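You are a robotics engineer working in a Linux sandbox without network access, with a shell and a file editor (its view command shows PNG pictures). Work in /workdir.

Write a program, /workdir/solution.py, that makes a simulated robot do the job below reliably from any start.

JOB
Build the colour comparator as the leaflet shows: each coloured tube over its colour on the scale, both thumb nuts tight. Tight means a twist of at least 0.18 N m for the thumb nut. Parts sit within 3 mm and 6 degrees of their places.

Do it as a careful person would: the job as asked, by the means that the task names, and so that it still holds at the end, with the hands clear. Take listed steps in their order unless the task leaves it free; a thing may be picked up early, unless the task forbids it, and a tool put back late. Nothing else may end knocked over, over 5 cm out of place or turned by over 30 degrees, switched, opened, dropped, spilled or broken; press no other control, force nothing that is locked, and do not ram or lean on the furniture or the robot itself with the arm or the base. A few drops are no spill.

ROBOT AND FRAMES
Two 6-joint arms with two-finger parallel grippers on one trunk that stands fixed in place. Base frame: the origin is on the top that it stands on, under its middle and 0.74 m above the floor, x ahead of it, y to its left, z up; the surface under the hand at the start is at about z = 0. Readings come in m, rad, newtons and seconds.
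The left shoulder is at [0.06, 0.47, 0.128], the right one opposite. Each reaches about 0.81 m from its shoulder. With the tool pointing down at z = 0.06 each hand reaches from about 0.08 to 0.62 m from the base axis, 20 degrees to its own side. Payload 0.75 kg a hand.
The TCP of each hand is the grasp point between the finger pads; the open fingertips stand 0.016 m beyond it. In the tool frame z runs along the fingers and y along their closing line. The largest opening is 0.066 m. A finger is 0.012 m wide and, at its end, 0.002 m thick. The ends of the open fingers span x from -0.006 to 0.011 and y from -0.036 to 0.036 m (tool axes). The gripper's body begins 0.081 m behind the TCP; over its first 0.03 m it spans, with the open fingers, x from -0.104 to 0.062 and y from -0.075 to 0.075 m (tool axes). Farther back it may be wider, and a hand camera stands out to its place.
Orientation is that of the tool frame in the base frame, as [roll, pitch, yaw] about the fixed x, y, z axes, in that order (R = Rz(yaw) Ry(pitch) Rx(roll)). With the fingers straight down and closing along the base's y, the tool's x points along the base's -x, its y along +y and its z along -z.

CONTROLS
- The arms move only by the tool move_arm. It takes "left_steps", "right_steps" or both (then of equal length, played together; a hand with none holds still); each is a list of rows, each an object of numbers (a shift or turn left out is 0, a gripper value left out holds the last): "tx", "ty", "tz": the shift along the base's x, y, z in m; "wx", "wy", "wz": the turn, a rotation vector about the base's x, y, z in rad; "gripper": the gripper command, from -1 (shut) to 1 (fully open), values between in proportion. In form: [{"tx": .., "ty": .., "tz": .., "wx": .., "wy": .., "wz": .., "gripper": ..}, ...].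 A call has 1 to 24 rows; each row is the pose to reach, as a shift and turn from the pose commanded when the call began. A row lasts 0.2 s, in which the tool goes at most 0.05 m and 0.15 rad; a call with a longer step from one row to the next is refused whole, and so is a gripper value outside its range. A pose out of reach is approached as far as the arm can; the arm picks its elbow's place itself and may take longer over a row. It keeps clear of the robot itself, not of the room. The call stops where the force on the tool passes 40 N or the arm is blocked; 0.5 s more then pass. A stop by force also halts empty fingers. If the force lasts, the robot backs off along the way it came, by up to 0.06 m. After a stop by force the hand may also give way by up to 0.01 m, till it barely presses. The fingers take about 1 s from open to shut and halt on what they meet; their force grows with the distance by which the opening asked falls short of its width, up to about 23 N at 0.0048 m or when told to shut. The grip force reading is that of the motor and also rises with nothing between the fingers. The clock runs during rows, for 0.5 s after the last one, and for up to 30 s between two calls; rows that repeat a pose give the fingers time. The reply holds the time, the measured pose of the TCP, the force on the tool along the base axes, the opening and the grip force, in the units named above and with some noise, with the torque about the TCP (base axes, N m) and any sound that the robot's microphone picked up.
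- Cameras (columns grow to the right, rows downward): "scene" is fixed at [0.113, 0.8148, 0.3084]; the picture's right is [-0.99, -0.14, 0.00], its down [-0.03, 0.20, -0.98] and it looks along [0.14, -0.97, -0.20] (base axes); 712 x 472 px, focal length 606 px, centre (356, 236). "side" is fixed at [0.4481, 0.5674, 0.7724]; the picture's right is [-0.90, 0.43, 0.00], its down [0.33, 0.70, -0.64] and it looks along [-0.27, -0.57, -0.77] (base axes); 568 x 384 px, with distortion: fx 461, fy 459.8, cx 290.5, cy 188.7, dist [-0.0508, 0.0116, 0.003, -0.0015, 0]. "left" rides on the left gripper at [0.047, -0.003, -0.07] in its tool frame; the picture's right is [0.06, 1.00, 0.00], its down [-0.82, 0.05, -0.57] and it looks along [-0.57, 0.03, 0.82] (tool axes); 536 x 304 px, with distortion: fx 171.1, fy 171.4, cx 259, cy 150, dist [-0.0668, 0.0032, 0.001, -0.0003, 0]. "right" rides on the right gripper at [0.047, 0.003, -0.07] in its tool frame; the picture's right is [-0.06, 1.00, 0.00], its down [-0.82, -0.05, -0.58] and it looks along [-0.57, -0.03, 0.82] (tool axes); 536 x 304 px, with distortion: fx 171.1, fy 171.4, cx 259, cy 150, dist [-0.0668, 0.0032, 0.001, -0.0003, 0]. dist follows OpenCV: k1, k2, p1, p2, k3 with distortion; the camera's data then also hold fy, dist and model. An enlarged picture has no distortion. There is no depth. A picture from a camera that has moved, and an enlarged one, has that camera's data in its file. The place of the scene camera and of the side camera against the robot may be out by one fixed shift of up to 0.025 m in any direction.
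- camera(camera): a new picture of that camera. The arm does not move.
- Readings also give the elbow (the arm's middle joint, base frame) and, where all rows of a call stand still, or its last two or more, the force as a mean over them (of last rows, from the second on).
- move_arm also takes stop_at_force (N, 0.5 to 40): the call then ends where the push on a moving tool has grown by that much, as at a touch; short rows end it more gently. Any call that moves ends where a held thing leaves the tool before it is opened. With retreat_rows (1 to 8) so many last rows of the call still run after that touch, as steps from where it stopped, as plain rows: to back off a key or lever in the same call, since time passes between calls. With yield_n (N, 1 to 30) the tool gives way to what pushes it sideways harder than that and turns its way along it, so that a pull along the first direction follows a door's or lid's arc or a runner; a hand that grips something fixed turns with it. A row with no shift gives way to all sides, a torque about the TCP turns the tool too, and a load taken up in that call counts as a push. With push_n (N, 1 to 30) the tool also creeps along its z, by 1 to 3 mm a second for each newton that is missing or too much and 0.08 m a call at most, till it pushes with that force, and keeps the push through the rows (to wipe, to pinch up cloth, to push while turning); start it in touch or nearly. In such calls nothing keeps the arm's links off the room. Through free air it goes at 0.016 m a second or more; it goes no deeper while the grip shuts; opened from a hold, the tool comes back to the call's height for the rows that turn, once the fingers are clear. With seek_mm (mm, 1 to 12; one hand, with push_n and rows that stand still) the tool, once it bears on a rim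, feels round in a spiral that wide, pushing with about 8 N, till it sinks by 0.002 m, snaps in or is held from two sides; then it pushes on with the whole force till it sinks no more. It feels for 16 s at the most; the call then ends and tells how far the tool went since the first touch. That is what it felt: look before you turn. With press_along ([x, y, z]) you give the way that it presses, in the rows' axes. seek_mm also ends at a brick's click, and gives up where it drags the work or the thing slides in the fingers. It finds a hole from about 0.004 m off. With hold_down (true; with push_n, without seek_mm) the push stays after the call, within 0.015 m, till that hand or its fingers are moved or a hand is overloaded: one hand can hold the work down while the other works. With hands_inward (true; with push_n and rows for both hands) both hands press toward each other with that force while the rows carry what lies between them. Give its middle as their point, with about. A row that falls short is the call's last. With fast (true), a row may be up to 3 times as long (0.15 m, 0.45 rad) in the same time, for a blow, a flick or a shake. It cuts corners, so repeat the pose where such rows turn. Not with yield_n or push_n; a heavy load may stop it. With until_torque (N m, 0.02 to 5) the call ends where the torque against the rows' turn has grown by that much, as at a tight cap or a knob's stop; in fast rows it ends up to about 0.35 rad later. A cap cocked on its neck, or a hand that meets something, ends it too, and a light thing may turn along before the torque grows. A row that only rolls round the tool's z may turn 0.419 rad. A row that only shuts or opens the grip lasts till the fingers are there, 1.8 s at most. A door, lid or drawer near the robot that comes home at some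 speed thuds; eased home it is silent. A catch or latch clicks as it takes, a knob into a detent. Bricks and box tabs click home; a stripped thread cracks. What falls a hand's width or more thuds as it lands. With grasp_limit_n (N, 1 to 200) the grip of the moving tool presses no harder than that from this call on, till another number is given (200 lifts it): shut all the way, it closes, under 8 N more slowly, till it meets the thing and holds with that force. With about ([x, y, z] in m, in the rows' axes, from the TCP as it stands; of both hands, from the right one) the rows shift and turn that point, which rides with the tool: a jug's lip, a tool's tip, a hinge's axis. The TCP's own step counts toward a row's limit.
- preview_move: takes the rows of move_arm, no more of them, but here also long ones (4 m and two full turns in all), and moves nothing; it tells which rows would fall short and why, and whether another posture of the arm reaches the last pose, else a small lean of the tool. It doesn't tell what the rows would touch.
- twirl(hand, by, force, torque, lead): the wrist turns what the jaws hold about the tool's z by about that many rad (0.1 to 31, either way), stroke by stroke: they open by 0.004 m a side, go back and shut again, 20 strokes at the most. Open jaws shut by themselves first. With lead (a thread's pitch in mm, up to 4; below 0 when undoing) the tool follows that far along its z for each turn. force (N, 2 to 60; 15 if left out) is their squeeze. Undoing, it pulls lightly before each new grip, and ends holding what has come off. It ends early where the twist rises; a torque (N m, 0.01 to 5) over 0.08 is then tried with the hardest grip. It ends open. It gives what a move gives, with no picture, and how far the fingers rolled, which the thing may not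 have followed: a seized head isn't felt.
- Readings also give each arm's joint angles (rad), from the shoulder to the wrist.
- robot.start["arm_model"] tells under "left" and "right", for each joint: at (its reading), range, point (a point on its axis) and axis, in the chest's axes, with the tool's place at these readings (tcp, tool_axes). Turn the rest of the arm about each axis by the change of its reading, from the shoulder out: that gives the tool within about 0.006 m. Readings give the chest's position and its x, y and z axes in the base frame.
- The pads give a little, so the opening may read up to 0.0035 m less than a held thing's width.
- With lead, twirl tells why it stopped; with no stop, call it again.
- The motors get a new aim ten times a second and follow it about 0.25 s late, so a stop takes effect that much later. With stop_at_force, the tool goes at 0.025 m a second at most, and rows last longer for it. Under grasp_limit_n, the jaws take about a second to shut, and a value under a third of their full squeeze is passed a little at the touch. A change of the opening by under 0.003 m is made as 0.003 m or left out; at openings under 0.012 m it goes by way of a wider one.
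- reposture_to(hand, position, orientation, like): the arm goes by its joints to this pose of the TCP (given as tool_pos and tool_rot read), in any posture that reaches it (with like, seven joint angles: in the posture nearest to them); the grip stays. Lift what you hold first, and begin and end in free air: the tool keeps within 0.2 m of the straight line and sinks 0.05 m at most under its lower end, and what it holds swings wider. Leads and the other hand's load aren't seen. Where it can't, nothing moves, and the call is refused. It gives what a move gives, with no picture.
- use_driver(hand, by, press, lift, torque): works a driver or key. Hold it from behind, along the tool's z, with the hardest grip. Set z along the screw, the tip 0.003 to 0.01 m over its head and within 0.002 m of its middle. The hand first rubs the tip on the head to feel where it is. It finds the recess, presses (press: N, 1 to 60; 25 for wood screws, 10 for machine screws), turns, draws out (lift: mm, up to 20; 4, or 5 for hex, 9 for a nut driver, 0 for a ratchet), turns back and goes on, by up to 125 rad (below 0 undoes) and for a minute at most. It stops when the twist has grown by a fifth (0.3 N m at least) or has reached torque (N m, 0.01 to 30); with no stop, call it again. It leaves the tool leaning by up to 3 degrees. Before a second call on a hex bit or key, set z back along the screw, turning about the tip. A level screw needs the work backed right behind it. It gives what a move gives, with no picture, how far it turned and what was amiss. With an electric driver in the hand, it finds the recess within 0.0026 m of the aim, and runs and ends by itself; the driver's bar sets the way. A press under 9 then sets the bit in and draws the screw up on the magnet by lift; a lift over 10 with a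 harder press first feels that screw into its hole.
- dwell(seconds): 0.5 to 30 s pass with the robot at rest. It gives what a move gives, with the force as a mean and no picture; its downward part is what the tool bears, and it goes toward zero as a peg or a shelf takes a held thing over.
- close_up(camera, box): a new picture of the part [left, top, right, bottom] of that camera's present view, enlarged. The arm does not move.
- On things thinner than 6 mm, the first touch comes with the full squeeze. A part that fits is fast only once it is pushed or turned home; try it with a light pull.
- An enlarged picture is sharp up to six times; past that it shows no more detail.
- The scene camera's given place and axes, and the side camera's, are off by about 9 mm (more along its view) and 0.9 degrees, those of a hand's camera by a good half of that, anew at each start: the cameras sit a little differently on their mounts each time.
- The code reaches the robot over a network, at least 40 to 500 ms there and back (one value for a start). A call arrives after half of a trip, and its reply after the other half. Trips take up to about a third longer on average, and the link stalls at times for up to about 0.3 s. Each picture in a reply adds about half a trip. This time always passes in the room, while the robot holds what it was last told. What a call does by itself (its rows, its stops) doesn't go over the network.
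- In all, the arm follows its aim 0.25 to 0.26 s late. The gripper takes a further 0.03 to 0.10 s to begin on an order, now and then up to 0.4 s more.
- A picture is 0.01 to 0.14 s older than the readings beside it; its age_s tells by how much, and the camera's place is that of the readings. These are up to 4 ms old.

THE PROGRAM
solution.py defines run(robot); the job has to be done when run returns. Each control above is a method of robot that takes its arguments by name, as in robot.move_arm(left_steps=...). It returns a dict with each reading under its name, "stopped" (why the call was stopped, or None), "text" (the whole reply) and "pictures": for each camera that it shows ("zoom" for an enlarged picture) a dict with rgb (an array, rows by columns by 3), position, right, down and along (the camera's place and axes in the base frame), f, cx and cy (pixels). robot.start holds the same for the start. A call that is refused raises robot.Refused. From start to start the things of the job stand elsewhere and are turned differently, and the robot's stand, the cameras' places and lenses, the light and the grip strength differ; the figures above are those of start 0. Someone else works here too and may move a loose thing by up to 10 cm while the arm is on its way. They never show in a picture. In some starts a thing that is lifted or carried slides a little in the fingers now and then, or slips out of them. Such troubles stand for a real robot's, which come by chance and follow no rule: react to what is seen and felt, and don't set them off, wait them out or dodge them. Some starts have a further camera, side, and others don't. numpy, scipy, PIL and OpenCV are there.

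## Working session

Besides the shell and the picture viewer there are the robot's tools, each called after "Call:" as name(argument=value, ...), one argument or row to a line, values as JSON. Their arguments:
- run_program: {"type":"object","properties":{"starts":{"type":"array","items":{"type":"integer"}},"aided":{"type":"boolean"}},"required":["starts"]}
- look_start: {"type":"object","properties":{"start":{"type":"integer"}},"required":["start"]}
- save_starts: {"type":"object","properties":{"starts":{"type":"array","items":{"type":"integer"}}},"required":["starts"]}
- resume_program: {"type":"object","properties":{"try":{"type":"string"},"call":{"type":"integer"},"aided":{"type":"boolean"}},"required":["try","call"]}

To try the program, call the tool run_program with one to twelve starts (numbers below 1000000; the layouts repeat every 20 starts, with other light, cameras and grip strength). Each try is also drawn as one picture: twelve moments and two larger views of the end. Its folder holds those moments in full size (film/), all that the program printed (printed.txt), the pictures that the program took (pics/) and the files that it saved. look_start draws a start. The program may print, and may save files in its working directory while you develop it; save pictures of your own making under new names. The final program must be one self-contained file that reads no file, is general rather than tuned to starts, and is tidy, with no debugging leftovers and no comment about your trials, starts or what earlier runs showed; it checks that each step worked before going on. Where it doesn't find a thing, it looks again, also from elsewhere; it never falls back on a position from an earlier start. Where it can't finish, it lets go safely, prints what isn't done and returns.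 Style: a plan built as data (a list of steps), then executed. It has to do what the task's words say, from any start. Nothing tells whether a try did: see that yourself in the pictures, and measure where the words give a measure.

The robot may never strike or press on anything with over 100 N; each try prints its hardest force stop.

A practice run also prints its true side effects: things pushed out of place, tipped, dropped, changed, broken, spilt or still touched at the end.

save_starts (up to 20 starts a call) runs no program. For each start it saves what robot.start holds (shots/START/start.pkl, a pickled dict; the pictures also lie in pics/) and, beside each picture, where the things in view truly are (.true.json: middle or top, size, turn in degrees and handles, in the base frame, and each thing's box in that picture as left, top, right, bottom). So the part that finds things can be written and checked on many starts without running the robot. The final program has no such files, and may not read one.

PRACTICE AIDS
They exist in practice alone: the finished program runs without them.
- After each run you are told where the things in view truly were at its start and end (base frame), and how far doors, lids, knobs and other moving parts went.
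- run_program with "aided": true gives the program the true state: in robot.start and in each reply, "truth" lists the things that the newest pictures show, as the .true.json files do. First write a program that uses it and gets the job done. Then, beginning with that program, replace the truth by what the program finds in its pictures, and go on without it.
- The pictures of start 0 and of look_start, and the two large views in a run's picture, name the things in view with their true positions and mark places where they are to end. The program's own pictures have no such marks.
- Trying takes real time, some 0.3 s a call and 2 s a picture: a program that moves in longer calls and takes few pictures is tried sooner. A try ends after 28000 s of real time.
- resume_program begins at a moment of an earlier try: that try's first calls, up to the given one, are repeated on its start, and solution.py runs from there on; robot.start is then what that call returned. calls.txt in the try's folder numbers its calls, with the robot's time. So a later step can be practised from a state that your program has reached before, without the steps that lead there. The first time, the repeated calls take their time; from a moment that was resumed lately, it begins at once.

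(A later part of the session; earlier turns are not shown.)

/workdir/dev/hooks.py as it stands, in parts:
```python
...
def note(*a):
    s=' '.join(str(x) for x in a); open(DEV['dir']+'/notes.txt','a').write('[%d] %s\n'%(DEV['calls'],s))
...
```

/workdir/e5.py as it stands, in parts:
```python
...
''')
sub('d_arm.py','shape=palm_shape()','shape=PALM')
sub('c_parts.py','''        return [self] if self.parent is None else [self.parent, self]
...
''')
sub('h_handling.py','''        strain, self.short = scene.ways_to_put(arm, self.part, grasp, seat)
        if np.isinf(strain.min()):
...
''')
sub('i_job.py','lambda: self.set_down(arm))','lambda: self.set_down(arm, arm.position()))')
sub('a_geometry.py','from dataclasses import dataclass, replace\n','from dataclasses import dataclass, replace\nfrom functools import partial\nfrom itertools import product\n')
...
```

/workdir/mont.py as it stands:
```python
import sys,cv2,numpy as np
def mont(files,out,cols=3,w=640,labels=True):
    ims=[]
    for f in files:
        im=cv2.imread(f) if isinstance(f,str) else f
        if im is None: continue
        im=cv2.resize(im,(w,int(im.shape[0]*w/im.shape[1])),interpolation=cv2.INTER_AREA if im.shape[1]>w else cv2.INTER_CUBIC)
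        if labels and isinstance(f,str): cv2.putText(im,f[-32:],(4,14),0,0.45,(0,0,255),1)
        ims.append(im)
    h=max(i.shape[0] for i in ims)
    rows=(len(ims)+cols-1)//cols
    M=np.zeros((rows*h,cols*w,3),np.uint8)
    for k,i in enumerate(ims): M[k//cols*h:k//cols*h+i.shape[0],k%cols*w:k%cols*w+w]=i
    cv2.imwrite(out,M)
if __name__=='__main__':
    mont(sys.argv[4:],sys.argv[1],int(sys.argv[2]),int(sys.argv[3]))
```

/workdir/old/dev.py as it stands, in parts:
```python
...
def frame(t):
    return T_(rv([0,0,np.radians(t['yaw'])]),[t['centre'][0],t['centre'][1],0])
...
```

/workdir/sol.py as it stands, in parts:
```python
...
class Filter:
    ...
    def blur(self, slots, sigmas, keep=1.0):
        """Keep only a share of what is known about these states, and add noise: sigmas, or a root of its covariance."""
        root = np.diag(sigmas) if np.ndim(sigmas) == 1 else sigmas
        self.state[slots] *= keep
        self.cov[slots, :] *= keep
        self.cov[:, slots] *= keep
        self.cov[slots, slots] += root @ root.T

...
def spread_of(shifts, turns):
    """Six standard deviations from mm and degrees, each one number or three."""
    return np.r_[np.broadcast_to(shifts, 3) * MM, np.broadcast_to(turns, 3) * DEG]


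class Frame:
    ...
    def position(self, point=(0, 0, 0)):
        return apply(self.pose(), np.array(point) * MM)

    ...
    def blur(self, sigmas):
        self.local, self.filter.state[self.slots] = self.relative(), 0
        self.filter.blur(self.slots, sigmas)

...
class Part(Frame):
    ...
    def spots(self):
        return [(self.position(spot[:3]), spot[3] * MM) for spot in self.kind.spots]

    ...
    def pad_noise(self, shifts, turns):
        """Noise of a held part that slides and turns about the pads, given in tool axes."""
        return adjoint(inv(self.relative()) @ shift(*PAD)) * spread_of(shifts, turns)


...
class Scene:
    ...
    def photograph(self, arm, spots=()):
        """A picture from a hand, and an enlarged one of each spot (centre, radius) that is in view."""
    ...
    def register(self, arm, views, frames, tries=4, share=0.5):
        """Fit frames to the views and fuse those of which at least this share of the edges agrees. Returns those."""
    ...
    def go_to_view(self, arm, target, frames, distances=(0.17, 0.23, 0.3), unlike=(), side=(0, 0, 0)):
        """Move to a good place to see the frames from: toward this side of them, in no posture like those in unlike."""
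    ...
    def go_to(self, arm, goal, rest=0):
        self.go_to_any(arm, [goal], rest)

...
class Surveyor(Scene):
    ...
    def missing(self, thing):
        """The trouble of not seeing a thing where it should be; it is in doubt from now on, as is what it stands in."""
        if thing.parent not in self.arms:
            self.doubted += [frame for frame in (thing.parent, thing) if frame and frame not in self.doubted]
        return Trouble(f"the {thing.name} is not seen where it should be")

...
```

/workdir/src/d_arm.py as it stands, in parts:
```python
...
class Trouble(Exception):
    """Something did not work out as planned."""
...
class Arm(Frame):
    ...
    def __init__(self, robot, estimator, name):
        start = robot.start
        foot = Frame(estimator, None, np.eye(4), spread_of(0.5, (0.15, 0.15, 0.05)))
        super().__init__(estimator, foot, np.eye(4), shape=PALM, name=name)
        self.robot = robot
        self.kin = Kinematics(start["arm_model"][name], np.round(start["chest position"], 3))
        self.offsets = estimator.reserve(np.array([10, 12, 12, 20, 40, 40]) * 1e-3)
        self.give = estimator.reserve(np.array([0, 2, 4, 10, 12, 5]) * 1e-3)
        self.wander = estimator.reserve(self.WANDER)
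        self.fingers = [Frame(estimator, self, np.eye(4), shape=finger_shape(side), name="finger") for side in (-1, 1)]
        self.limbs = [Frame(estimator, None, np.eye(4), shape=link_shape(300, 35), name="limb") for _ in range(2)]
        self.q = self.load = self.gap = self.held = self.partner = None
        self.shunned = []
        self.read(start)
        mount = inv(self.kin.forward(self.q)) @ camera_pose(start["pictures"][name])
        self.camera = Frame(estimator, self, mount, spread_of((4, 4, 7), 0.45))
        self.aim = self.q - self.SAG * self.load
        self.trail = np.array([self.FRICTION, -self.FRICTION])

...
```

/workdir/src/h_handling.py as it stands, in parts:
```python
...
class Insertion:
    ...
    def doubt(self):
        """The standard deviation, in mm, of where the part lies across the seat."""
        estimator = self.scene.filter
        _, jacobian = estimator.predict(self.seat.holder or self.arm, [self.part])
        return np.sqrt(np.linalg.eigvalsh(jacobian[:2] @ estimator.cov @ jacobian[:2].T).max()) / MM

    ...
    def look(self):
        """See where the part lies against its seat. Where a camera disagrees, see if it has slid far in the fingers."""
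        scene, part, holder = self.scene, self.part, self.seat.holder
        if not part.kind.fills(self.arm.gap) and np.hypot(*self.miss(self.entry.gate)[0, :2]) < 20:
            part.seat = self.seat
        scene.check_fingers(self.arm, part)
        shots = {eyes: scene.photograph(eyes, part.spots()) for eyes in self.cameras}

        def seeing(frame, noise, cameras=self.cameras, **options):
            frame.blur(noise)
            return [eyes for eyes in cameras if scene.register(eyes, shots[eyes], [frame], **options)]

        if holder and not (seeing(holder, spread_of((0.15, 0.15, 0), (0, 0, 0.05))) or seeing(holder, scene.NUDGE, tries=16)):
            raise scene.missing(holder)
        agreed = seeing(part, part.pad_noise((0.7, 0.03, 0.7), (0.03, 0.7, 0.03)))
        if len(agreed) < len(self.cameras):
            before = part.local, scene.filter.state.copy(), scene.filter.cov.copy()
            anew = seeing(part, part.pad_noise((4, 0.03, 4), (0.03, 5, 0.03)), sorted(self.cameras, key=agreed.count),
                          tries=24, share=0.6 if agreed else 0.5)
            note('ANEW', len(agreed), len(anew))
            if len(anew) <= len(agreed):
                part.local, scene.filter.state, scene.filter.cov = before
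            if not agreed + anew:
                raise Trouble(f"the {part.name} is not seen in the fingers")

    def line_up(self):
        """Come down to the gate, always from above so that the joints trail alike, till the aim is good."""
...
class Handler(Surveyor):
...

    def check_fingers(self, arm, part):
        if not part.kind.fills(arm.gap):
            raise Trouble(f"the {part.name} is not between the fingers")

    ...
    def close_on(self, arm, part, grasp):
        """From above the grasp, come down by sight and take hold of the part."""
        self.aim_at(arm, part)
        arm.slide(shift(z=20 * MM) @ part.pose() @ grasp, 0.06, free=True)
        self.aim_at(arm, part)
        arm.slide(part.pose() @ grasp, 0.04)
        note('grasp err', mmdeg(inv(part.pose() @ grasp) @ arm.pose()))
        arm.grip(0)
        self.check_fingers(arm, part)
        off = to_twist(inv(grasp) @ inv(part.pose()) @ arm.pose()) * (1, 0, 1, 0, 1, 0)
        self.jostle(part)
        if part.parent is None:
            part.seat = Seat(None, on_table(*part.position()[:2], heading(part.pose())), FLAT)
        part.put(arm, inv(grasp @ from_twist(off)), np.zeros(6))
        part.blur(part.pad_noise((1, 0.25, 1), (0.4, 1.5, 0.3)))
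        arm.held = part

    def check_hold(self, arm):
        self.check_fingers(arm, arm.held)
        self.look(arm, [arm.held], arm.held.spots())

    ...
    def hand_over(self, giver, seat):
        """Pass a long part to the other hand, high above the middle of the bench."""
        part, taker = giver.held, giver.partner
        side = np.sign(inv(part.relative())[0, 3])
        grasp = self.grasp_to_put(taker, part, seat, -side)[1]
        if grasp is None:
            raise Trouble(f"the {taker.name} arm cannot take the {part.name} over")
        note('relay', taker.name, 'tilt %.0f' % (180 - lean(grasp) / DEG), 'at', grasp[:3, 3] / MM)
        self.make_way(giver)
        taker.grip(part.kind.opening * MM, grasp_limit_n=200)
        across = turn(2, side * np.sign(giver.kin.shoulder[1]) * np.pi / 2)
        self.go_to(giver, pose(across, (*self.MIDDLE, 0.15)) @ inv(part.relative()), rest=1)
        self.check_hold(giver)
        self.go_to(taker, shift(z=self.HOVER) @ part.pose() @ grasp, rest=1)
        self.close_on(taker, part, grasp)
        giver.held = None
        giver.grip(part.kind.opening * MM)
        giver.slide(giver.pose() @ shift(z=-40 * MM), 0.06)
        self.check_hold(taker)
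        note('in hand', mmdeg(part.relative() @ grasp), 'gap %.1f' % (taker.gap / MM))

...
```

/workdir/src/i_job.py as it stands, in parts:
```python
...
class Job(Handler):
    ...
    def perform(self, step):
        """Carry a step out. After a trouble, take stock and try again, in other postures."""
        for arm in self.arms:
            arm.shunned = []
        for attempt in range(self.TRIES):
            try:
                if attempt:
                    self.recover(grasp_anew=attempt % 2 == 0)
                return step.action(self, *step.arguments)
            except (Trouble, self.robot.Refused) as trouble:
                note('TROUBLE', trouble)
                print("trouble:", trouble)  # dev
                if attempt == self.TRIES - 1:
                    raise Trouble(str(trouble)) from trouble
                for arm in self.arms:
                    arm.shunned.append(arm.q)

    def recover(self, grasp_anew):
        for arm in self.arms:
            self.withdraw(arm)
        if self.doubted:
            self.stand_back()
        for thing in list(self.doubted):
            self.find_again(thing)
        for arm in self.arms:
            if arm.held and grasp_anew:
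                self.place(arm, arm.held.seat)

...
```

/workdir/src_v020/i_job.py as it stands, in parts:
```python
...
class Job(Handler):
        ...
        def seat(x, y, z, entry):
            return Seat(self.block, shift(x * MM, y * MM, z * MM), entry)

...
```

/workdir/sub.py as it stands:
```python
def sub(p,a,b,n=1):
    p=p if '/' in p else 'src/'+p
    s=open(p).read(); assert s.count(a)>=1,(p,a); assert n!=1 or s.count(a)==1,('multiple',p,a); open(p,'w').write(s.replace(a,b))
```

```bash
cd /workdir && cat src/c_parts.py && cat pic.py rp.py tr.py tw.py | head -80
```

```text
# ---------------------------------------------------------------- parts and their seats

PALM = palm_shape()
PAD = np.array([2, 0, 8]) * MM
FINGER_END = np.array([(-1, 0, 16), (9, 0, 16)]) * MM


@dataclass(frozen=True, eq=False)
class Kind:
    """How one kind of part is handled; lengths in mm, angles in degrees. Spots (x, y, z, radius) are what
    a camera enlarges; tilts and offsets along x make up the grasps. A part with sides can be passed
    to the other arm: from hand to hand, held by either half (-1, +1), or by way of the bench (0)."""

    shape: Shape
    width: float
    opening: float
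    tip_height: float
    spins: int
    spots: tuple
    tilts: tuple = (0,)
    offsets: tuple = (0,)
    sides: tuple = ()

    def fills(self, gap):
        """Whether this reading of the opening fits a part of this kind between the pads, which give a little."""
        return max(self.width - 4.5, 0.7) < gap / MM < self.width + 1

    @property
    def round(self):
        return self.spins > 2

    @property
    def seated(self):
        """How well a seat tells the pose of the part."""
        return spread_of(1, (1.5, 1.5, 0.3) if self.round else (1.5, 0.3, 0.3))

    def symmetries(self):
        return pose(turn(2, np.arange(self.spins) * 2 * np.pi / self.spins))

    def grasps(self, side=0):
        """Tool poses in the part's axes and how awkward each is, the easiest first. With a side, -1 or +1 along x,
        only those that leave the other half of the part free for a second hand."""
        yaw, tilt, offset = grid((0, np.pi) if self.spins == 1 else (0,), self.tilts, self.offsets)
        rotation = pointing(yaw, tilt * DEG)
        lowest = ((FINGER_END - PAD) @ rotation[:, 2].T).min(0)
        tools = pose(rotation, np.c_[offset * MM, 0 * offset, self.tip_height * MM - lowest] - rotation @ PAD)
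        costs = np.square(tilt / 35) + np.square(offset / 35)
        if side:
            tools, costs = np.concatenate(self.symmetries()[:, None] @ tools), np.tile(costs, self.spins)
            aside = (side * apply(tools, np.vstack([PALM.corners, FINGER_END]))[..., 0]).min(1) > 16 * MM
            tools, costs = tools[aside], costs[aside]
        order = np.argsort(costs, kind="stable")
        return tools[order], costs[order]


TUBE = Kind(tube_shape(TUBE_LENGTH, 0.58), 16, 34, 54, 24, ((0, 0, 5, 20), (0, 0, 60, 18)), (0, 15, 30, 45))
CELL = Kind(tube_shape(CELL_LENGTH, 0.46), 16, 34, 100, 24, ((0, 0, 5, 20), (0, 0, 108, 18)), (0, 15, 30, 45, 55))
SCREEN = Kind(screen_shape(), 3, 26, 37, 2, ((-108, 0, 20, 40), (108, 0, 20, 40), (0, 0, 30, 45)),
              (-10, 0, 10, 20, 30, 40, 50), (-70, -50, -25, 0, 25, 50, 70), (-1, 1))
BAR = Kind(bar_shape(), 30, 50, -4, 1, ((-STUD_X, 0, 4, 25), (STUD_X, 0, 4, 25), (84, 0, 8, 35)),
           (-10, 0, 10, 20, 30, 40), (-50, -25, 0, 25, 50), (-1, 1))
NUT = Kind(nut_shape(), 26, 46, 3.5, 24, ((0, 0, 10, 22),), (0, 15, -20, 30, 45), sides=(0,))


@dataclass(frozen=True)
class Entry:
    """A way into a seat. Each stage is (x, y, z, tip) in mm and degrees: where the leading end, half a span
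    from the part's middle, lies from its seated place, and by how much the other end is raised. At the gate
    the part must be within the tolerance; inside, it has stuck if it stays more than lag above a stage.
    Seated, it lies within play of its place."""

    above: tuple
    hover: tuple
    gate: tuple
    inside: tuple
    tolerance: float
    lag: float = 5.5
    watched: bool = True
    span: float = 0
    play: float = 2.7

    def pose(self, stage, lead):
        x, y, z, tip = stage
        end = lead * self.span / 2 * MM
        return shift(end + lead * x * MM, y * MM, z * MM) @ pose(turn(1, lead * tip * DEG)) @ shift(-end)

    def stops(self):
        """Poses in which a part may have stuck on its way in, with either end at any height."""
        heights = np.arange(0, self.gate[2], 10.5)
        return [self.pose((0, 0, lead, np.arctan2(other - lead, self.span) / DEG), 1)
                for lead, other in zip(*grid(heights, heights)) if self.span or lead == other]


POCKET = Entry((0, 0, 78, 0), (0, 0, 48, 0), (0, 0, 38, 0), ((0, 0, 25, 0),), 1.2, watched=False)
BAR_HOLE = Entry((0, 0, 102, 0), (0, 0, 94, 0), (0, 0, 84, 0), ((0, 0, 69, 0), (0, 0, 24, 0)), 1.3)
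SLOT = Entry((-15, 10, 56, 6), (-15, 2, 46, 6), (-15, 2, 38, 6),
             ((-15, 2, 24, 6), (-15, -2.7, 23, 6), (0.3, -1.5, 22, 6), (1, -1.3, 20, 0)), 1.8, 7.5, span=230)
STUDS = Entry((0, 0, 36, 2.2), (0, 0, 34, 2.2), (0, 0, 25, 2.2), ((0, 0, 15, 2.2), (0, 0, 8, 0.5)), 0.9, 4.8, span=2 * STUD_X)
THREAD = Entry((0, 0, 22, 0), (0, 0, 20, 0), (0, 0, 11, 0), ((0, 0, 5, 0), (0, 0, 1, 0)), 1.0, 4.5)
RACK_HOLE = Entry((0, 0, 50, 0), (0, 0, 34, 0), (0, 0, 26, 0), ((0, 0, 13, 0),), 1.3)
CLIPS = Entry((0, 0, 36, 2), (0, 0, 30, 2), (0, 0, 20, 2), ((0, 0, 10, 2), (0, 0, 5, 0)), 0.9, 4.8, span=180)
FLAT = Entry((0, 0, 35, 0), (0, 0, 25, 0), (0, 0, 8, 0), (), 5, watched=False, play=10)


@dataclass(frozen=True, eq=False)
class Seat:
    """Where a part stands or is to stand: a pose on a holder, or on the bench if there is none."""

    holder: Frame
    local: np.ndarray
    entry: Entry

    @classmethod
    def on(cls, holder, position, entry):
        return cls(holder, shift(*np.array(position) * MM), entry)

    def pose(self):
        return self.local if self.holder is None else self.holder.pose() @ self.local

    def holds(self, part):
        off = inv(self.pose()) @ part.pose()
        return max(np.hypot(*off[:2, 3]), off[2, 3], -off[2, 3] / 2) < self.entry.play * MM and lean(off) < 5 * DEG


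class Part(Frame):
    """A loose part of the kit; seat is where it stands, or last stood."""

    def __init__(self, estimator, name, kind, seat, sigmas):
        super().__init__(estimator, seat.holder, seat.local, sigmas, kind.shape, name)
        self.kind, self.seat = kind, seat

    def spots(self):
        return [(self.position(spot[:3]), spot[3] * MM) for spot in self.kind.spots]

    def with_holder(self):
        return [self.parent, self] if self.parent and self.parent is self.seat.holder else [self]

    def settle(self, seat):
        self.seat = seat
        self.put(seat.holder, seat.local, self.kind.seated)

    def spin(self, symmetry):
        """Name the part's axes anew, by a turn that leaves its shape as it is."""
        self.blur(np.zeros(6))
        self.filter.mix(self.slots, adjoint(inv(symmetry)))
        self.local = self.local @ symmetry

    def pad_noise(self, shifts, turns):
        """Noise of a held part that slides and turns about the pads, given in tool axes."""
        return adjoint(inv(self.relative()) @ shift(*PAD)) * spread_of(shifts, turns)
"""pic.py run cols width call[,call...]: montage of the pictures returned by these calls (a-b ranges take zooms only)"""
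import sys,pickle,cv2,numpy as np
from mont import mont
L=pickle.load(open('runs/'+sys.argv[1]+'/log.pkl','rb')); ims=[]
for a in sys.argv[4].split(','):
    idx=[i for i in range(int(a.split('-')[0]),int(a.split('-')[1])+1) if i<len(L) and L[i][0]=='close_up'] if '-' in a else [int(a)]
    for i in idx:
        for c,p in L[i][2]['pictures'].items():
            im=np.ascontiguousarray((p['rgb'] if p['rgb'].ndim==3 else cv2.imdecode(p['rgb'],1))[:,:,::-1]); cv2.putText(im,str(i),(4,20),0,0.7,(0,0,255),2); ims.append(im)
mont(ims,'v/a.png',int(sys.argv[2]),int(sys.argv[3]))
"""rp.py run side a b [t]: replies of calls"""
import pickle,numpy as np,sys
run,side,a,b=sys.argv[1],sys.argv[2],int(sys.argv[3]),int(sys.argv[4])
L=pickle.load(open('runs/'+run+'/log.pkl','rb'))
for i in range(a,min(b,len(L))):
    n,k,r=L[i]
    if n not in('move_arm','reposture_to'): continue
    rows=k.get(side+'_steps')
    if n=='move_arm' and not rows: continue
    print(i,n[:4],len(rows or []),np.round([rows[-1][x] for x in('tx','ty','tz','wx','wy','wz')],3) if rows else '',r[side+'_tool_pos'],r[side+'_joint angles'],'F',r[side+'_ft_force'],r[side+'_finger_gap'],r['stopped'] or '')
    if len(sys.argv)>5: print('   ',r['text'][:int(sys.argv[5])])
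"""tr.py RUN a b names...: truth of things (in the true block frame, mm) at picture calls a..b"""
import sys,pickle,numpy as np
L=pickle.load(open('runs/%s/log.pkl'%sys.argv[1],'rb')); a,b=map(int,sys.argv[2:4]); names=sys.argv[4:]
blk=None; last=None
for i,(n,k,r) in enumerate(L):
    T=r.get('truth') or []
    for t in T:
        if t['name']=='comparator block': blk=t
    if a<=i<=b and r.get('pictures') and blk:
        y=np.radians(blk['yaw']); R=np.array([[np.cos(y),np.sin(y),0],[-np.sin(y),np.cos(y),0],[0,0,1]])
        s='blk %s %.1f'%(np.round(np.array(blk['centre'][:2])*1e3,1),blk['yaw'])
        for t in T:
            if any(w in t['name'] for w in names):
                p=R@(np.array(t['centre'])-(*blk['centre'][:2],0))*1e3
                if np.abs(p[:2]).max()<160 and abs(p[1])<60: s+=' | %s %s'%(t['name'].split()[0],np.round(p,1))+(' tilt %s'%t['tilt'] if 'tilt' in t else '')
        if s!=last: print(i,k.get('camera'),s)
        last=s
"""tw.py RUN a b word: world truth of things with this word in their name, when it changes"""
import sys,pickle
L=pickle.load(open('runs/%s/log.pkl'%sys.argv[1],'rb')); a,b=map(int,sys.argv[2:4]); last=set(); out=[]
for i in range(a,min(b,len(L))):
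    r=L[i][2]
    if r.get('pictures'):
        for t in r.get('truth') or []:
            if sys.argv[4] in t['name']:
                s=(*[round(c*1e3) for c in t['centre']],t['tilt'])+((int(t['yaw']),) if 'block' in t['name'] or 'screen' in t['name'] or 'bar' in t['name'] else ())
                if not any(max(abs(x-y) for x,y in zip(s,o))<2 for o in last): out.append('%d:%s'%(i,s)); last.add(s)
print(' '.join(out))
```

```bash
cd /workdir && export OMP_NUM_THREADS=1; python3 tw.py 025_start46 90 330 screen; python3 tw.py 025_start46 90 330 'parts rest'; python3 pic.py 025_start46 4 400 107-175; python3 rp.py 025_start46 left 147 168
```

```text
93:(252, -119, 29, 0, -158) 144:(252, -121, 55, 1, -157) 151:(237, -7, 163, 7, 90) 157:(237, -6, 165, 7, 90) 176:(247, -125, 63, 10, -158) 185:(249, -120, 52, 2, -158) 194:(251, -121, 51, 2, -158) 220:(243, 4, 175, 1, 90) 226:(244, 6, 176, 1, 89) 249:(450, 171, 112, 6, 90) 259:(440, 172, 99, 6, 90) 268:(441, 173, 82, 6, 90) 277:(437, 174, 81, 6, 91) 286:(438, 157, 83, 6, 90) 295:(438, 160, 67, 1, 90) 313:(439, 160, 47, 0, 90)
93:(243, -96, 10, 0)
147 move 2 [0. 0. 0. 0. 0. 0.] [0.2929, 0.4083, 0.272] [0.269, -0.384, 0.0, 1.81, -0.012, 1.71, 0.136] F [-3.0, -0.1, -2.8] 0.0261 
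155 move 20 [-0.057 -0.341 -0.036 -0.181  0.195  1.82 ] [0.2354, 0.0696, 0.2324] [1.121, 0.147, 0.0, 1.382, 0.08, 1.44, 2.815] F [-2.7, 7.9, -4.1] 0.0261 
159 move 3 [ 0.001 -0.007 -0.021  0.012 -0.02   0.001] [0.237, 0.0608, 0.2176] [1.136, 0.169, 0.0, 1.403, 0.058, 1.386, 2.826] F [0.6, -0.7, 2.6] 0.0261 
163 move 6 [ 0.001 -0.001 -0.019 -0.    -0.006 -0.005] [0.2375, 0.0603, 0.1984] [1.138, 0.173, 0.0, 1.463, 0.052, 1.321, 2.826] F [0.3, -0.9, 3.6] 0.0261 
164 move 2 [0. 0. 0. 0. 0. 0.] [0.2377, 0.0604, 0.1978] [1.138, 0.173, 0.0, 1.463, 0.052, 1.319, 2.826] F [1.1, -1.0, 3.5] 0.0 
165 repo 0  [0.2374, 0.0606, 0.1977] [1.138, 0.173, 0.0, 1.463, 0.054, 1.321, 2.826] F [-1.9, 3.1, -2.5] 0.0 
166 move 2 [0. 0. 0. 0. 0. 0.] [0.2376, 0.0606, 0.1978] [1.138, 0.173, 0.0, 1.463, 0.052, 1.321, 2.826] F [-2.2, 4.0, -2.2] 0.0119 
167 move 7 [-0.     0.002  0.037 -0.01  -0.006  0.005] [0.2376, 0.0611, 0.2256] [1.138, 0.171, 0.0, 1.372, 0.052, 1.417, 2.836] F [0.4, -0.8, -3.8] 0.0119 
```

View /workdir/v/a.png

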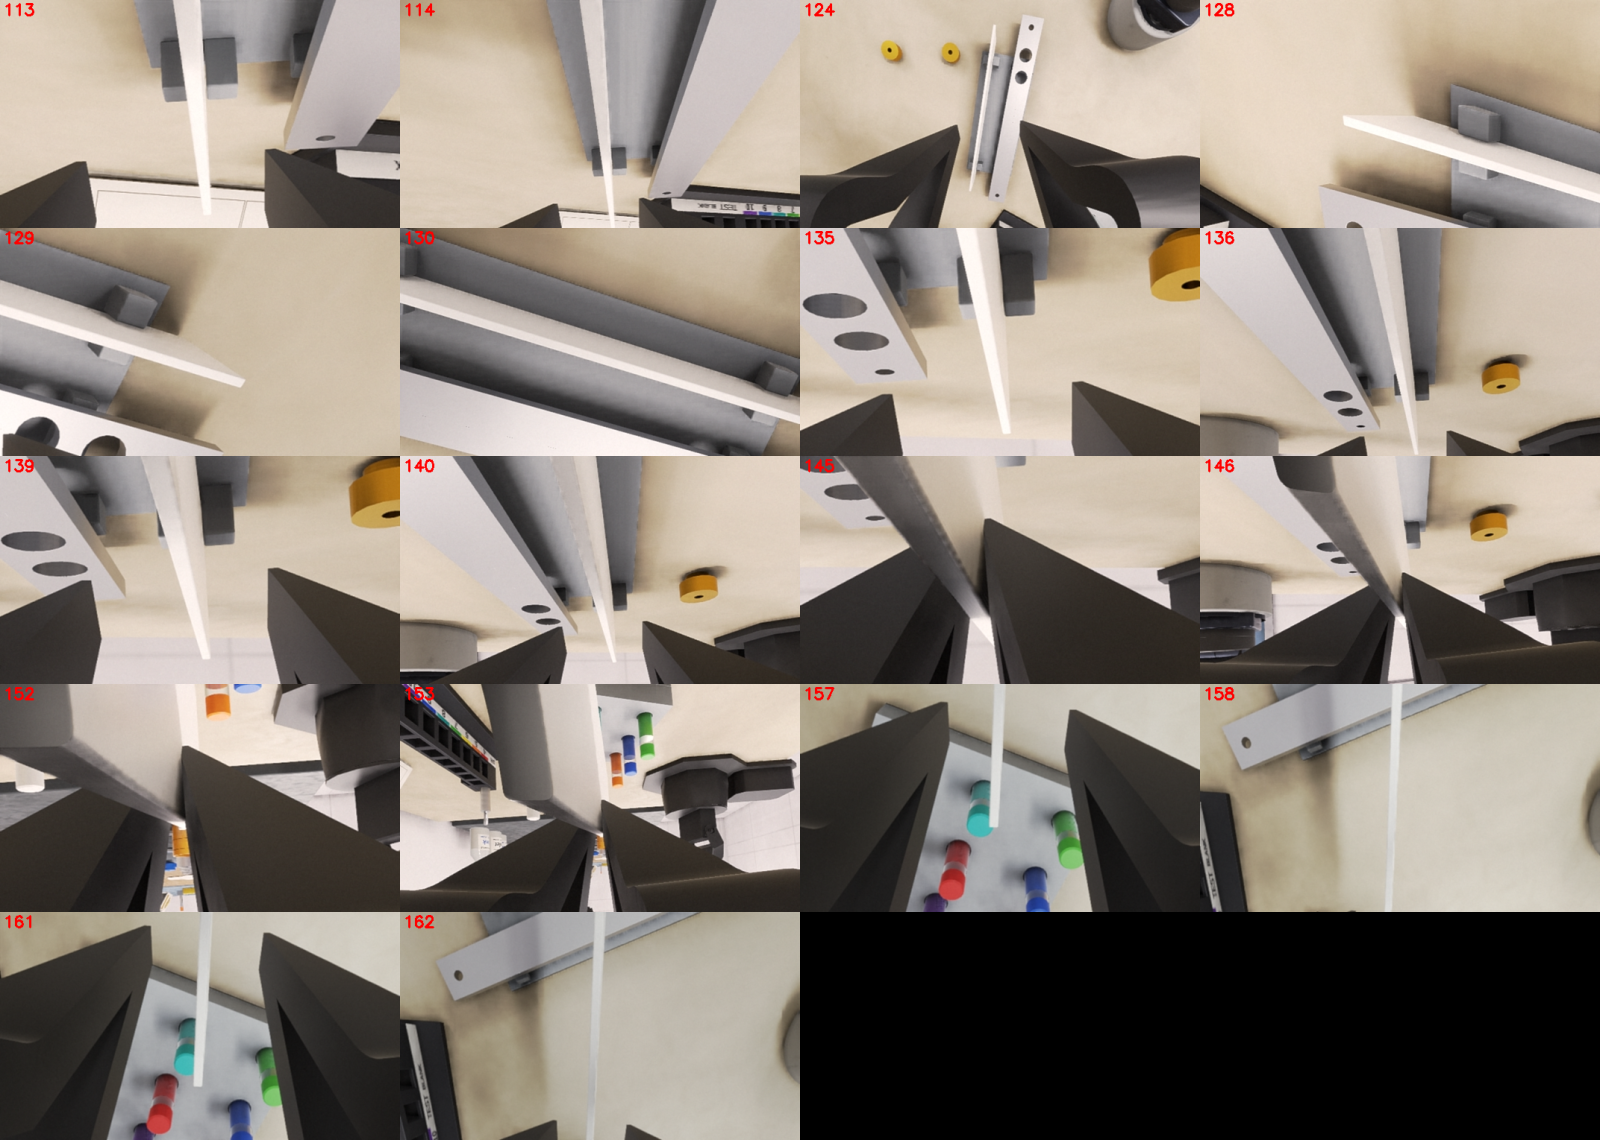

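```bash
cd /workdir && for s in 46 58 70; do echo "== $s"; grep -E 'ANEW|WIGGLE|JAM|TROUBLE|confirm (screen|top bar|.*tube|long)|seated False|doubt|no way' runs/025_start$s/notes.txt | cut -c1-150 | sed -E 's/ +/ /g' | tr '\n' ';'; echo; tail -3 runs/025_start$s/calls.txt; done; cat build.py sub.py
```

```text
== 46
[74] confirm tube rack 0 [0.71 0.26];[114] TROUBLE the screen is not seen where it should be;[130] confirm screen 0 [0.98 0.98 0.98 0.98 0.98];[164] TROUBLE the screen is not between the fingers;[182] ANEW 1 2;[211] TROUBLE the right arm did not get through: out of reach;[256] ANEW 1 2;[308] seated False [0. 0. 0. 0. 0. 0.];[316] confirm screen 10 [0.7 0.41 0.7 0.7 0.93 0.43 0.44 0.47 0.65 0.69 0.99 0.65 0.55 0.69 0.47 0.64 0.55];[653] seated False [0. 0. 0. 0. 0. 0.];[661] confirm top bar 0 [0.88 0.87 0.87 0.87 0.87 0.87 0.88 0.87 0.87 0.87];[815] ANEW 1 2;[831] ANEW 1 1;[1026] seated False [0. 0. 0. 0. 0. 0.];[1033] confirm long cell 5 [0.24 0.22 0.22 0.2 0.34 0.37 0.25 0.26 0.18];[1038] confirm long cell 0 [0.66 0.66 0.66 0.1 0.15 0.17 0.18 0.16 0.21];
1098 1660.0 s move_arm
1099 1660.5 s preview_move
1100 1664.3 s move_arm
== 58
[74] confirm tube rack 1 [0.34 0.99];[175] seated False [0. 0. 0. 0. 0. 0.];[183] confirm screen 0 [1. 1. 1. 1. 1. 1. 1. 1. 0.52 1. 1. 1. 0.69 1. 1. 0.64 0.69];[526] seated False [0. 0. 0. 0. 0. 0.];[534] confirm top bar 0 [0.9 0.88 0.91 0.91 0.88 0.88 0.88 0.91 0.88 0.9 ];[954] seated False [0. 0. 0. 0. 0. 0.];[961] confirm long cell 0 [0.62 0.49 0.46 0.47 0.48 0.15 0.25 0.32 0.4 ];
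961 1216.4 s close_up
962 1219.4 s preview_move
963 1223.0 s move_arm
== 70
[77] confirm tube rack 1 [0.31 0.99];[131] ANEW 0 2;[187] seated False [0. 0. 0. 0. 0. 0.];[195] confirm screen 0 [0.98 0.98 0.99 0.99 0.79 0.98 0.98 0.81 0.75 0.98 0.81 0.58 0.63 0.89 0.62 0.62 0.56];[541] seated False [0. 0. 0. 0. 0. 0.];[550] confirm top bar 0 [0.98 0.97 0.97 0.97 0.98 0.98 0.97 0.96 0.97 0.97];
969 982.2 s move_arm
970 982.3 s preview_move
971 985.1 s move_arm
"""build.py [dev files...]: concatenates src/*.py (and dev files) into solution.py and sol.py; with no argument the clean program"""
import sys,glob,re
parts=sorted(glob.glob('src/*.py'))
base=''.join(open(p).read() for p in parts)
open('sol.py','w').write(base+'\n\n'+open('dev/hooks.py').read())
if sys.argv[1:]:
    text=base+''.join('\n\n'+open('dev/%s.py'%n).read() for n in ['hooks']+sys.argv[1:])
else:
    text=''.join(l for l in base.splitlines(True) if not re.match(r'\s*note\(',l) and not l.rstrip().endswith('# dev'))
compile(text,'solution.py','exec')
open('solution.py','w').write(text)
def sub(p,a,b,n=1):
    p=p if '/' in p else 'src/'+p
    s=open(p).read(); assert s.count(a)>=1,(p,a); assert n!=1 or s.count(a)==1,('multiple',p,a); open(p,'w').write(s.replace(a,b))
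```

```bash
cd /workdir && cp -r src src_v025 && cat > e6.py <<'EOF'
from sub import sub
sub('h_handling.py','''        """See where the part lies against its seat. Where a camera disagrees, see if it has slid far in the fingers."""
''','''        """See where the part lies against its seat."""
''')
sub('h_handling.py','''
        def seeing(frame, noise, cameras=self.cameras, **options):
            frame.blur(noise)
            return [eyes for eyes in cameras if scene.register(eyes, shots[eyes], [frame], **options)]

        if holder and not (seeing(holder, spread_of((0.15, 0.15, 0), (0, 0, 0.05))) or seeing(holder, scene.NUDGE, tries=16)):
            raise scene.missing(holder)
        agreed = seeing(part, part.pad_noise((0.7, 0.03, 0.7), (0.03, 0.7, 0.03)))
        if len(agreed) < len(self.cameras):
            before = part.local, scene.filter.state.copy(), scene.filter.cov.copy()
            anew = seeing(part, part.pad_noise((4, 0.03, 4), (0.03, 5, 0.03)), sorted(self.cameras, key=agreed.count),
                          tries=24, share=0.6 if agreed else 0.5)
            note('ANEW', len(agreed), len(anew))
            if len(anew) <= len(agreed):
                part.local, scene.filter.state, scene.filter.cov = before
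            if not agreed + anew:
                raise Trouble(f"the {part.name} is not seen in the fingers")
''','''        if holder and not (scene.seeing(shots, holder, spread_of((0.15, 0.15, 0), (0, 0, 0.05)))
                           or scene.seeing(shots, holder, scene.NUDGE, tries=16)):
            raise scene.missing(holder)
        scene.see_held(part, shots)
''')
sub('h_handling.py','''    def check_fingers(self, arm, part):
''','''    def seeing(self, shots, frame, noise, **options):
        """Allow for the frame having moved by this noise. Returns the arms whose views then show it."""
        frame.blur(noise)
        return [arm for arm, views in shots.items() if self.register(arm, views, [frame], **options)]

    def see_held(self, part, shots):
        """See how a part lies in the fingers. Where a camera disagrees, see if it has slid far."""
        agreed = self.seeing(shots, part, part.pad_noise((0.7, 0.03, 0.7), (0.03, 0.7, 0.03)))
        if len(agreed) < len(shots):
            before = part.local, self.filter.state.copy(), self.filter.cov.copy()
            anew = self.seeing({arm: shots[arm] for arm in sorted(shots, key=agreed.count)}, part,
                               part.pad_noise((4, 0.03, 4), (0.03, 5, 0.03)), tries=24, share=0.6 if agreed else 0.5)
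            note('ANEW', len(agreed), len(anew))
            if len(anew) <= len(agreed):
                part.local, self.filter.state, self.filter.cov = before
            if not agreed + anew:
                raise Trouble(f"the {part.name} is not seen in the fingers")

    def check_fingers(self, arm, part):
''')
sub('h_handling.py','''        self.check_hold(giver)
        self.go_to(taker,''','''        self.check_fingers(giver, part)
        with suppress(NoWay):
            self.go_to_view(taker, part.position(), [part], (0.24, 0.3))
        part.blur(part.pad_noise((1, 0.03, 1), (0.03, 3, 0.03)))
        self.see_held(part, {arm: self.photograph(arm, part.spots()) for arm in (taker, giver)})
        self.go_to(taker,''')
sub('h_handling.py','''        arm.held = part

''','''        arm.held, arm.setbacks = part, 0

''')
sub('d_arm.py','''        self.shunned = []
''','''        self.shunned, self.setbacks = [], 0
''')
sub('i_job.py','self.recover(grasp_anew=attempt % 2 == 0)','self.recover()')
sub('i_job.py','''    def recover(self, grasp_anew):
''','''    def recover(self):
        """Free the arms and look for what is in doubt. A part whose grasp has failed twice is put back, to be taken anew."""
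''')
sub('i_job.py','''            if arm.held and grasp_anew:
''','''            arm.setbacks += 1
            if arm.held and arm.setbacks % 2 == 0:
''')
EOF
python3 e6.py && python3 build.py main && cat dev/main.py dev/hooks.py fakeall.sh
```

```text
def guarded(body):
    def run(robot):
        R=Recorder(robot)
        try: body(R)
        except Exception: print(traceback.format_exc()[-900:])
        R.save(); print('calls',DEV['calls'],'cpu %.0f'%time.process_time())
    return run
run=guarded(run)
# ======== dev hooks
import pickle, time, os, traceback
np.set_printoptions(precision=2,suppress=True,linewidth=200)
DEV=dict(n=0,dir='.',draw=True,log=[],calls=0,verbose=True)
def note(*a):
    s=' '.join(str(x) for x in a); open(DEV['dir']+'/notes.txt','a').write('[%d] %s\n'%(DEV['calls'],s))
def mmdeg(T): return to_twist(T)/spread_of(1,1)
class Recorder:
    def __init__(s,robot): s.r=robot; s.start=robot.start; s.Refused=robot.Refused; s.truth={}; s.keep(robot.start); DEV['log'].append(('start',{},robot.start)); [p.update(tag=(0,c)) for c,p in robot.start['pictures'].items()]
    def keep(s,r):
        if r.get('truth') is not None: s.last_truth=r['truth']
    def __getattr__(s,name):
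        f=getattr(s.r,name)
        def call(**k):
            r=f(**k); DEV['calls']+=1; s.keep(r)
            for c,p in r.get('pictures',{}).items(): p['tag']=(DEV['calls'],c)
            r2=dict(r); name=='preview_move' and r2.pop('truth',None); r2['pictures']={c:{**p,'rgb':cv2.imencode('.png',p['rgb'])[1]} for c,p in r.get('pictures',{}).items()}
            DEV['log'].append((name,k,r2)); return r
        return call
    def save(s): pickle.dump(DEV['log'],open(DEV['dir']+'/log.pkl','wb')); pickle.dump(DEV.get('fits'),open(DEV['dir']+'/fits.pkl','wb'))
def overlay(view,items,k=2,gamma=0.75):
    im=cv2.resize((255*(view.image[:,:,::-1]/255)**gamma).astype(np.uint8),None,fx=k,fy=k,interpolation=cv2.INTER_CUBIC)
    for place,edges in items:
        px,n,rows,tol=view.edge_rows(place,*edges)
        if not len(px): continue
        off,st=view.nearest_edges(px,n,2.5*tol)
        for u,o,w,t in zip(px,off,st,tol):
            cv2.circle(im,tuple(((u+.5)*k*16-8).astype(int)),18,(0,255,0) if w>0 and abs(o)<t else (0,0,255),-1,cv2.LINE_AA,4)
    return im
def wire(view,im,place,shape,k=2,col=(255,0,255)):
    X=apply(place,shape.skin if len(shape.skin) else shape.corners); ok=view.shows(X)
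    for u in view.project(X[ok]): cv2.circle(im,tuple(((u+.5)*k).astype(int)),2,col,-1)
_vinit=View.__init__
def vinit(self,p): _vinit(self,p); self.tag=p.get('tag')
View.__init__=vinit
_solve=EdgeFit.solve
def solve_dbg(self,tries,random):
    t=time.process_time(); out=_solve(self,tries,random); seen,ag=out.poses,out.agreement
    tw=np.concatenate([to_twist(inv(self.places[f])@T) for f,T in zip(self.frames,seen)]); DEV['n']+=1
    note('fit %d'%DEV['n'],'%.1fs'%(time.process_time()-t),' | '.join('%s %.2f/%.2f/%d d%s'%(f.name,*a,np.round(tw[b]/spread_of(1,1),1)) for f,a,b in zip(self.frames,ag,self.blocks)))
    F=list(self.places); DEV.setdefault('fits',[]).append(dict(n=DEV['n'],call=DEV['calls'],views=[v.tag for v in self.views],spread=self.spread,frames=[F.index(f) for f in self.frames],seen=seen,ag=ag,
        places=[(f.name,self.places[f],f.slots is not None,F.index(f.parent) if f.parent in F else None,float(f.shape.centre[1])) for f in F]))
    if DEV['draw']:
        E=self.edges(tw); ims=[cv2.resize(overlay(v,list(zip(seen,E))),(1072,608)) for v in self.views]
        if len(ims)%2 and len(ims)>1: ims.append(ims[0]*0)
        M=ims[0] if len(ims)==1 else np.vstack([np.hstack(ims[i:i+2]) for i in range(0,len(ims),2)])
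        cv2.imwrite(DEV['dir']+'/fit%03d.jpg'%DEV['n'],M,[cv2.IMWRITE_JPEG_QUALITY,88])
    return out
EdgeFit.solve=solve_dbg
def true_frame(t): return pose(turn(2,t['yaw']*DEG),(t['centre'][0],t['centre'][1],t['foot_top_z'][0]))
def truths(T,name): return [t for t in T if t['name']==name]
class FakeRobot:
    class Refused(Exception): pass
    def __init__(s,n): s.start=pickle.load(open('shots/%d/start.pkl'%n,'rb'))
def layout_truth(n):
    import glob,json; T={}
    for f in glob.glob('shots/%d/pics/*.true.json'%n):
        for t in json.load(open(f))['things']: T[(t['name'],tuple(t['centre']))]=t
    return list(T.values())
def unpack(r):
    return {**r,'pictures':{c:{**p,'rgb':p['rgb'] if p['rgb'].ndim==3 else cv2.imdecode(p['rgb'],1)} for c,p in r.get('pictures',{}).items()}}
class Replay:
    class Refused(Exception): pass
    def __init__(s,run): s.L=pickle.load(open(run+'/log.pkl','rb')); s.start=s.L[0][2]; s.i=0
    def __getattr__(s,name):
        def call(**k):
            s.i+=1
            if s.i>=len(s.L) or s.L[s.i][0]!=name: raise SystemExit('replay ends at %d: %s'%(s.i,name))
            return unpack(s.L[s.i][2])
        return call
class Stub:
    def __init__(s,name,shape,slots): s.name,s.shape,s.slots,s.parent=name,shape,slots,None
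    rides_on=Frame.rides_on
_SH={}
def shape_by_name(name,side=0):
    key=(name,side>0 if name=='finger' else 0)
    if key not in _SH:
        _SH[key]=(finger_shape(1 if side>0 else -1) if name=='finger' else palm_shape() if name in('left','right') else link_shape(300,35) if name=='limb' else stand_shape([(0.06,0.47,0.128),(0.06,-0.47,0.128)]) if name in('','stand')
          else CELL.shape if 'cell' in name else TUBE.shape if 'tube' in name else globals()[name.split()[-1]+'_shape']())
    return _SH[key]
_LOGS={}
def old_fit(run,rec,shapes={},at_seen=True):
    if run not in _LOGS: _LOGS[run]=pickle.load(open(run+'/log.pkl','rb'))
    views=[View(unpack(_LOGS[run][i][2])['pictures'][c]) for i,c in rec['views']]
    F=[Stub(n,shapes.get(n) or shape_by_name(n,side),slice(0,6) if sl else None) for n,T,sl,par,side in rec['places']]
    for f,p in zip(F,rec['places']): f.parent=None if p[3] is None else F[p[3]]
    places={f:p[1] for f,p in zip(F,rec['places'])}; frames=[F[i] for i in rec['frames']]
    if at_seen: places.update(zip(frames,rec['seen']))
    return EdgeFit(views,frames,places,rec['spread'])
def old_fits(run): return pickle.load(open(run+'/fits.pkl','rb'))
def doubt(I):
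    if I.seat.holder is None: return ''
    (T,),J=I.scene.filter.predict(I.seat.holder,[I.part]); C=J@I.scene.filter.cov@J.T
    return np.round(np.sqrt(np.linalg.eigvalsh(C[:2,:2]).max())/MM,2)
#!/bin/bash
export OMP_NUM_THREADS=1 OPENBLAS_NUM_THREADS=1
mkdir -p v/f0 v/f1
a=(); b=(); i=0; for n in "$@"; do if ((i++%2)); then b+=($n); else a+=($n); fi; done
FD=v/f0 python3 dev/fake.py ${a[@]} > v/f0/out.txt 2>&1 & FD=v/f1 python3 dev/fake.py ${b[@]} > v/f1/out.txt 2>&1; wait
grep -h -A12 -E 'Traceback|Stopped|File' v/f?/out.txt
python3 - <<'PY'
import re
for d in('v/f0','v/f1'):
    out=''
    for l in open(d+'/notes.txt'):
        l=l.split('] ',1)[1].strip()
        if l.startswith('####'): out+='\n'+l.split()[-1]+':'
        elif l.startswith('=='):
            w=l.split(); out+=' %s/%s%s/%s'%(w[1][:3],w[2][0].upper(),w[6] if w[6]!='0' else '',w[4])
            if w[1] in('screen','top_bar'): out+='@'+l.split('[')[1].split()[0]
        elif l.startswith('TROUBLE'): out+=' !!'+l[8:]+'!!'
        elif l.startswith('tighten'): out+=' T'+l[8].upper()+l.split('roll')[1].replace(' -2.8 2.8','').replace(' lean 0','')
        elif l.startswith('VIEW'): out+=' v'+l.split()[-1]
        elif l.startswith('relay'): out+=' RELAY'
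    print(out)
PY
```

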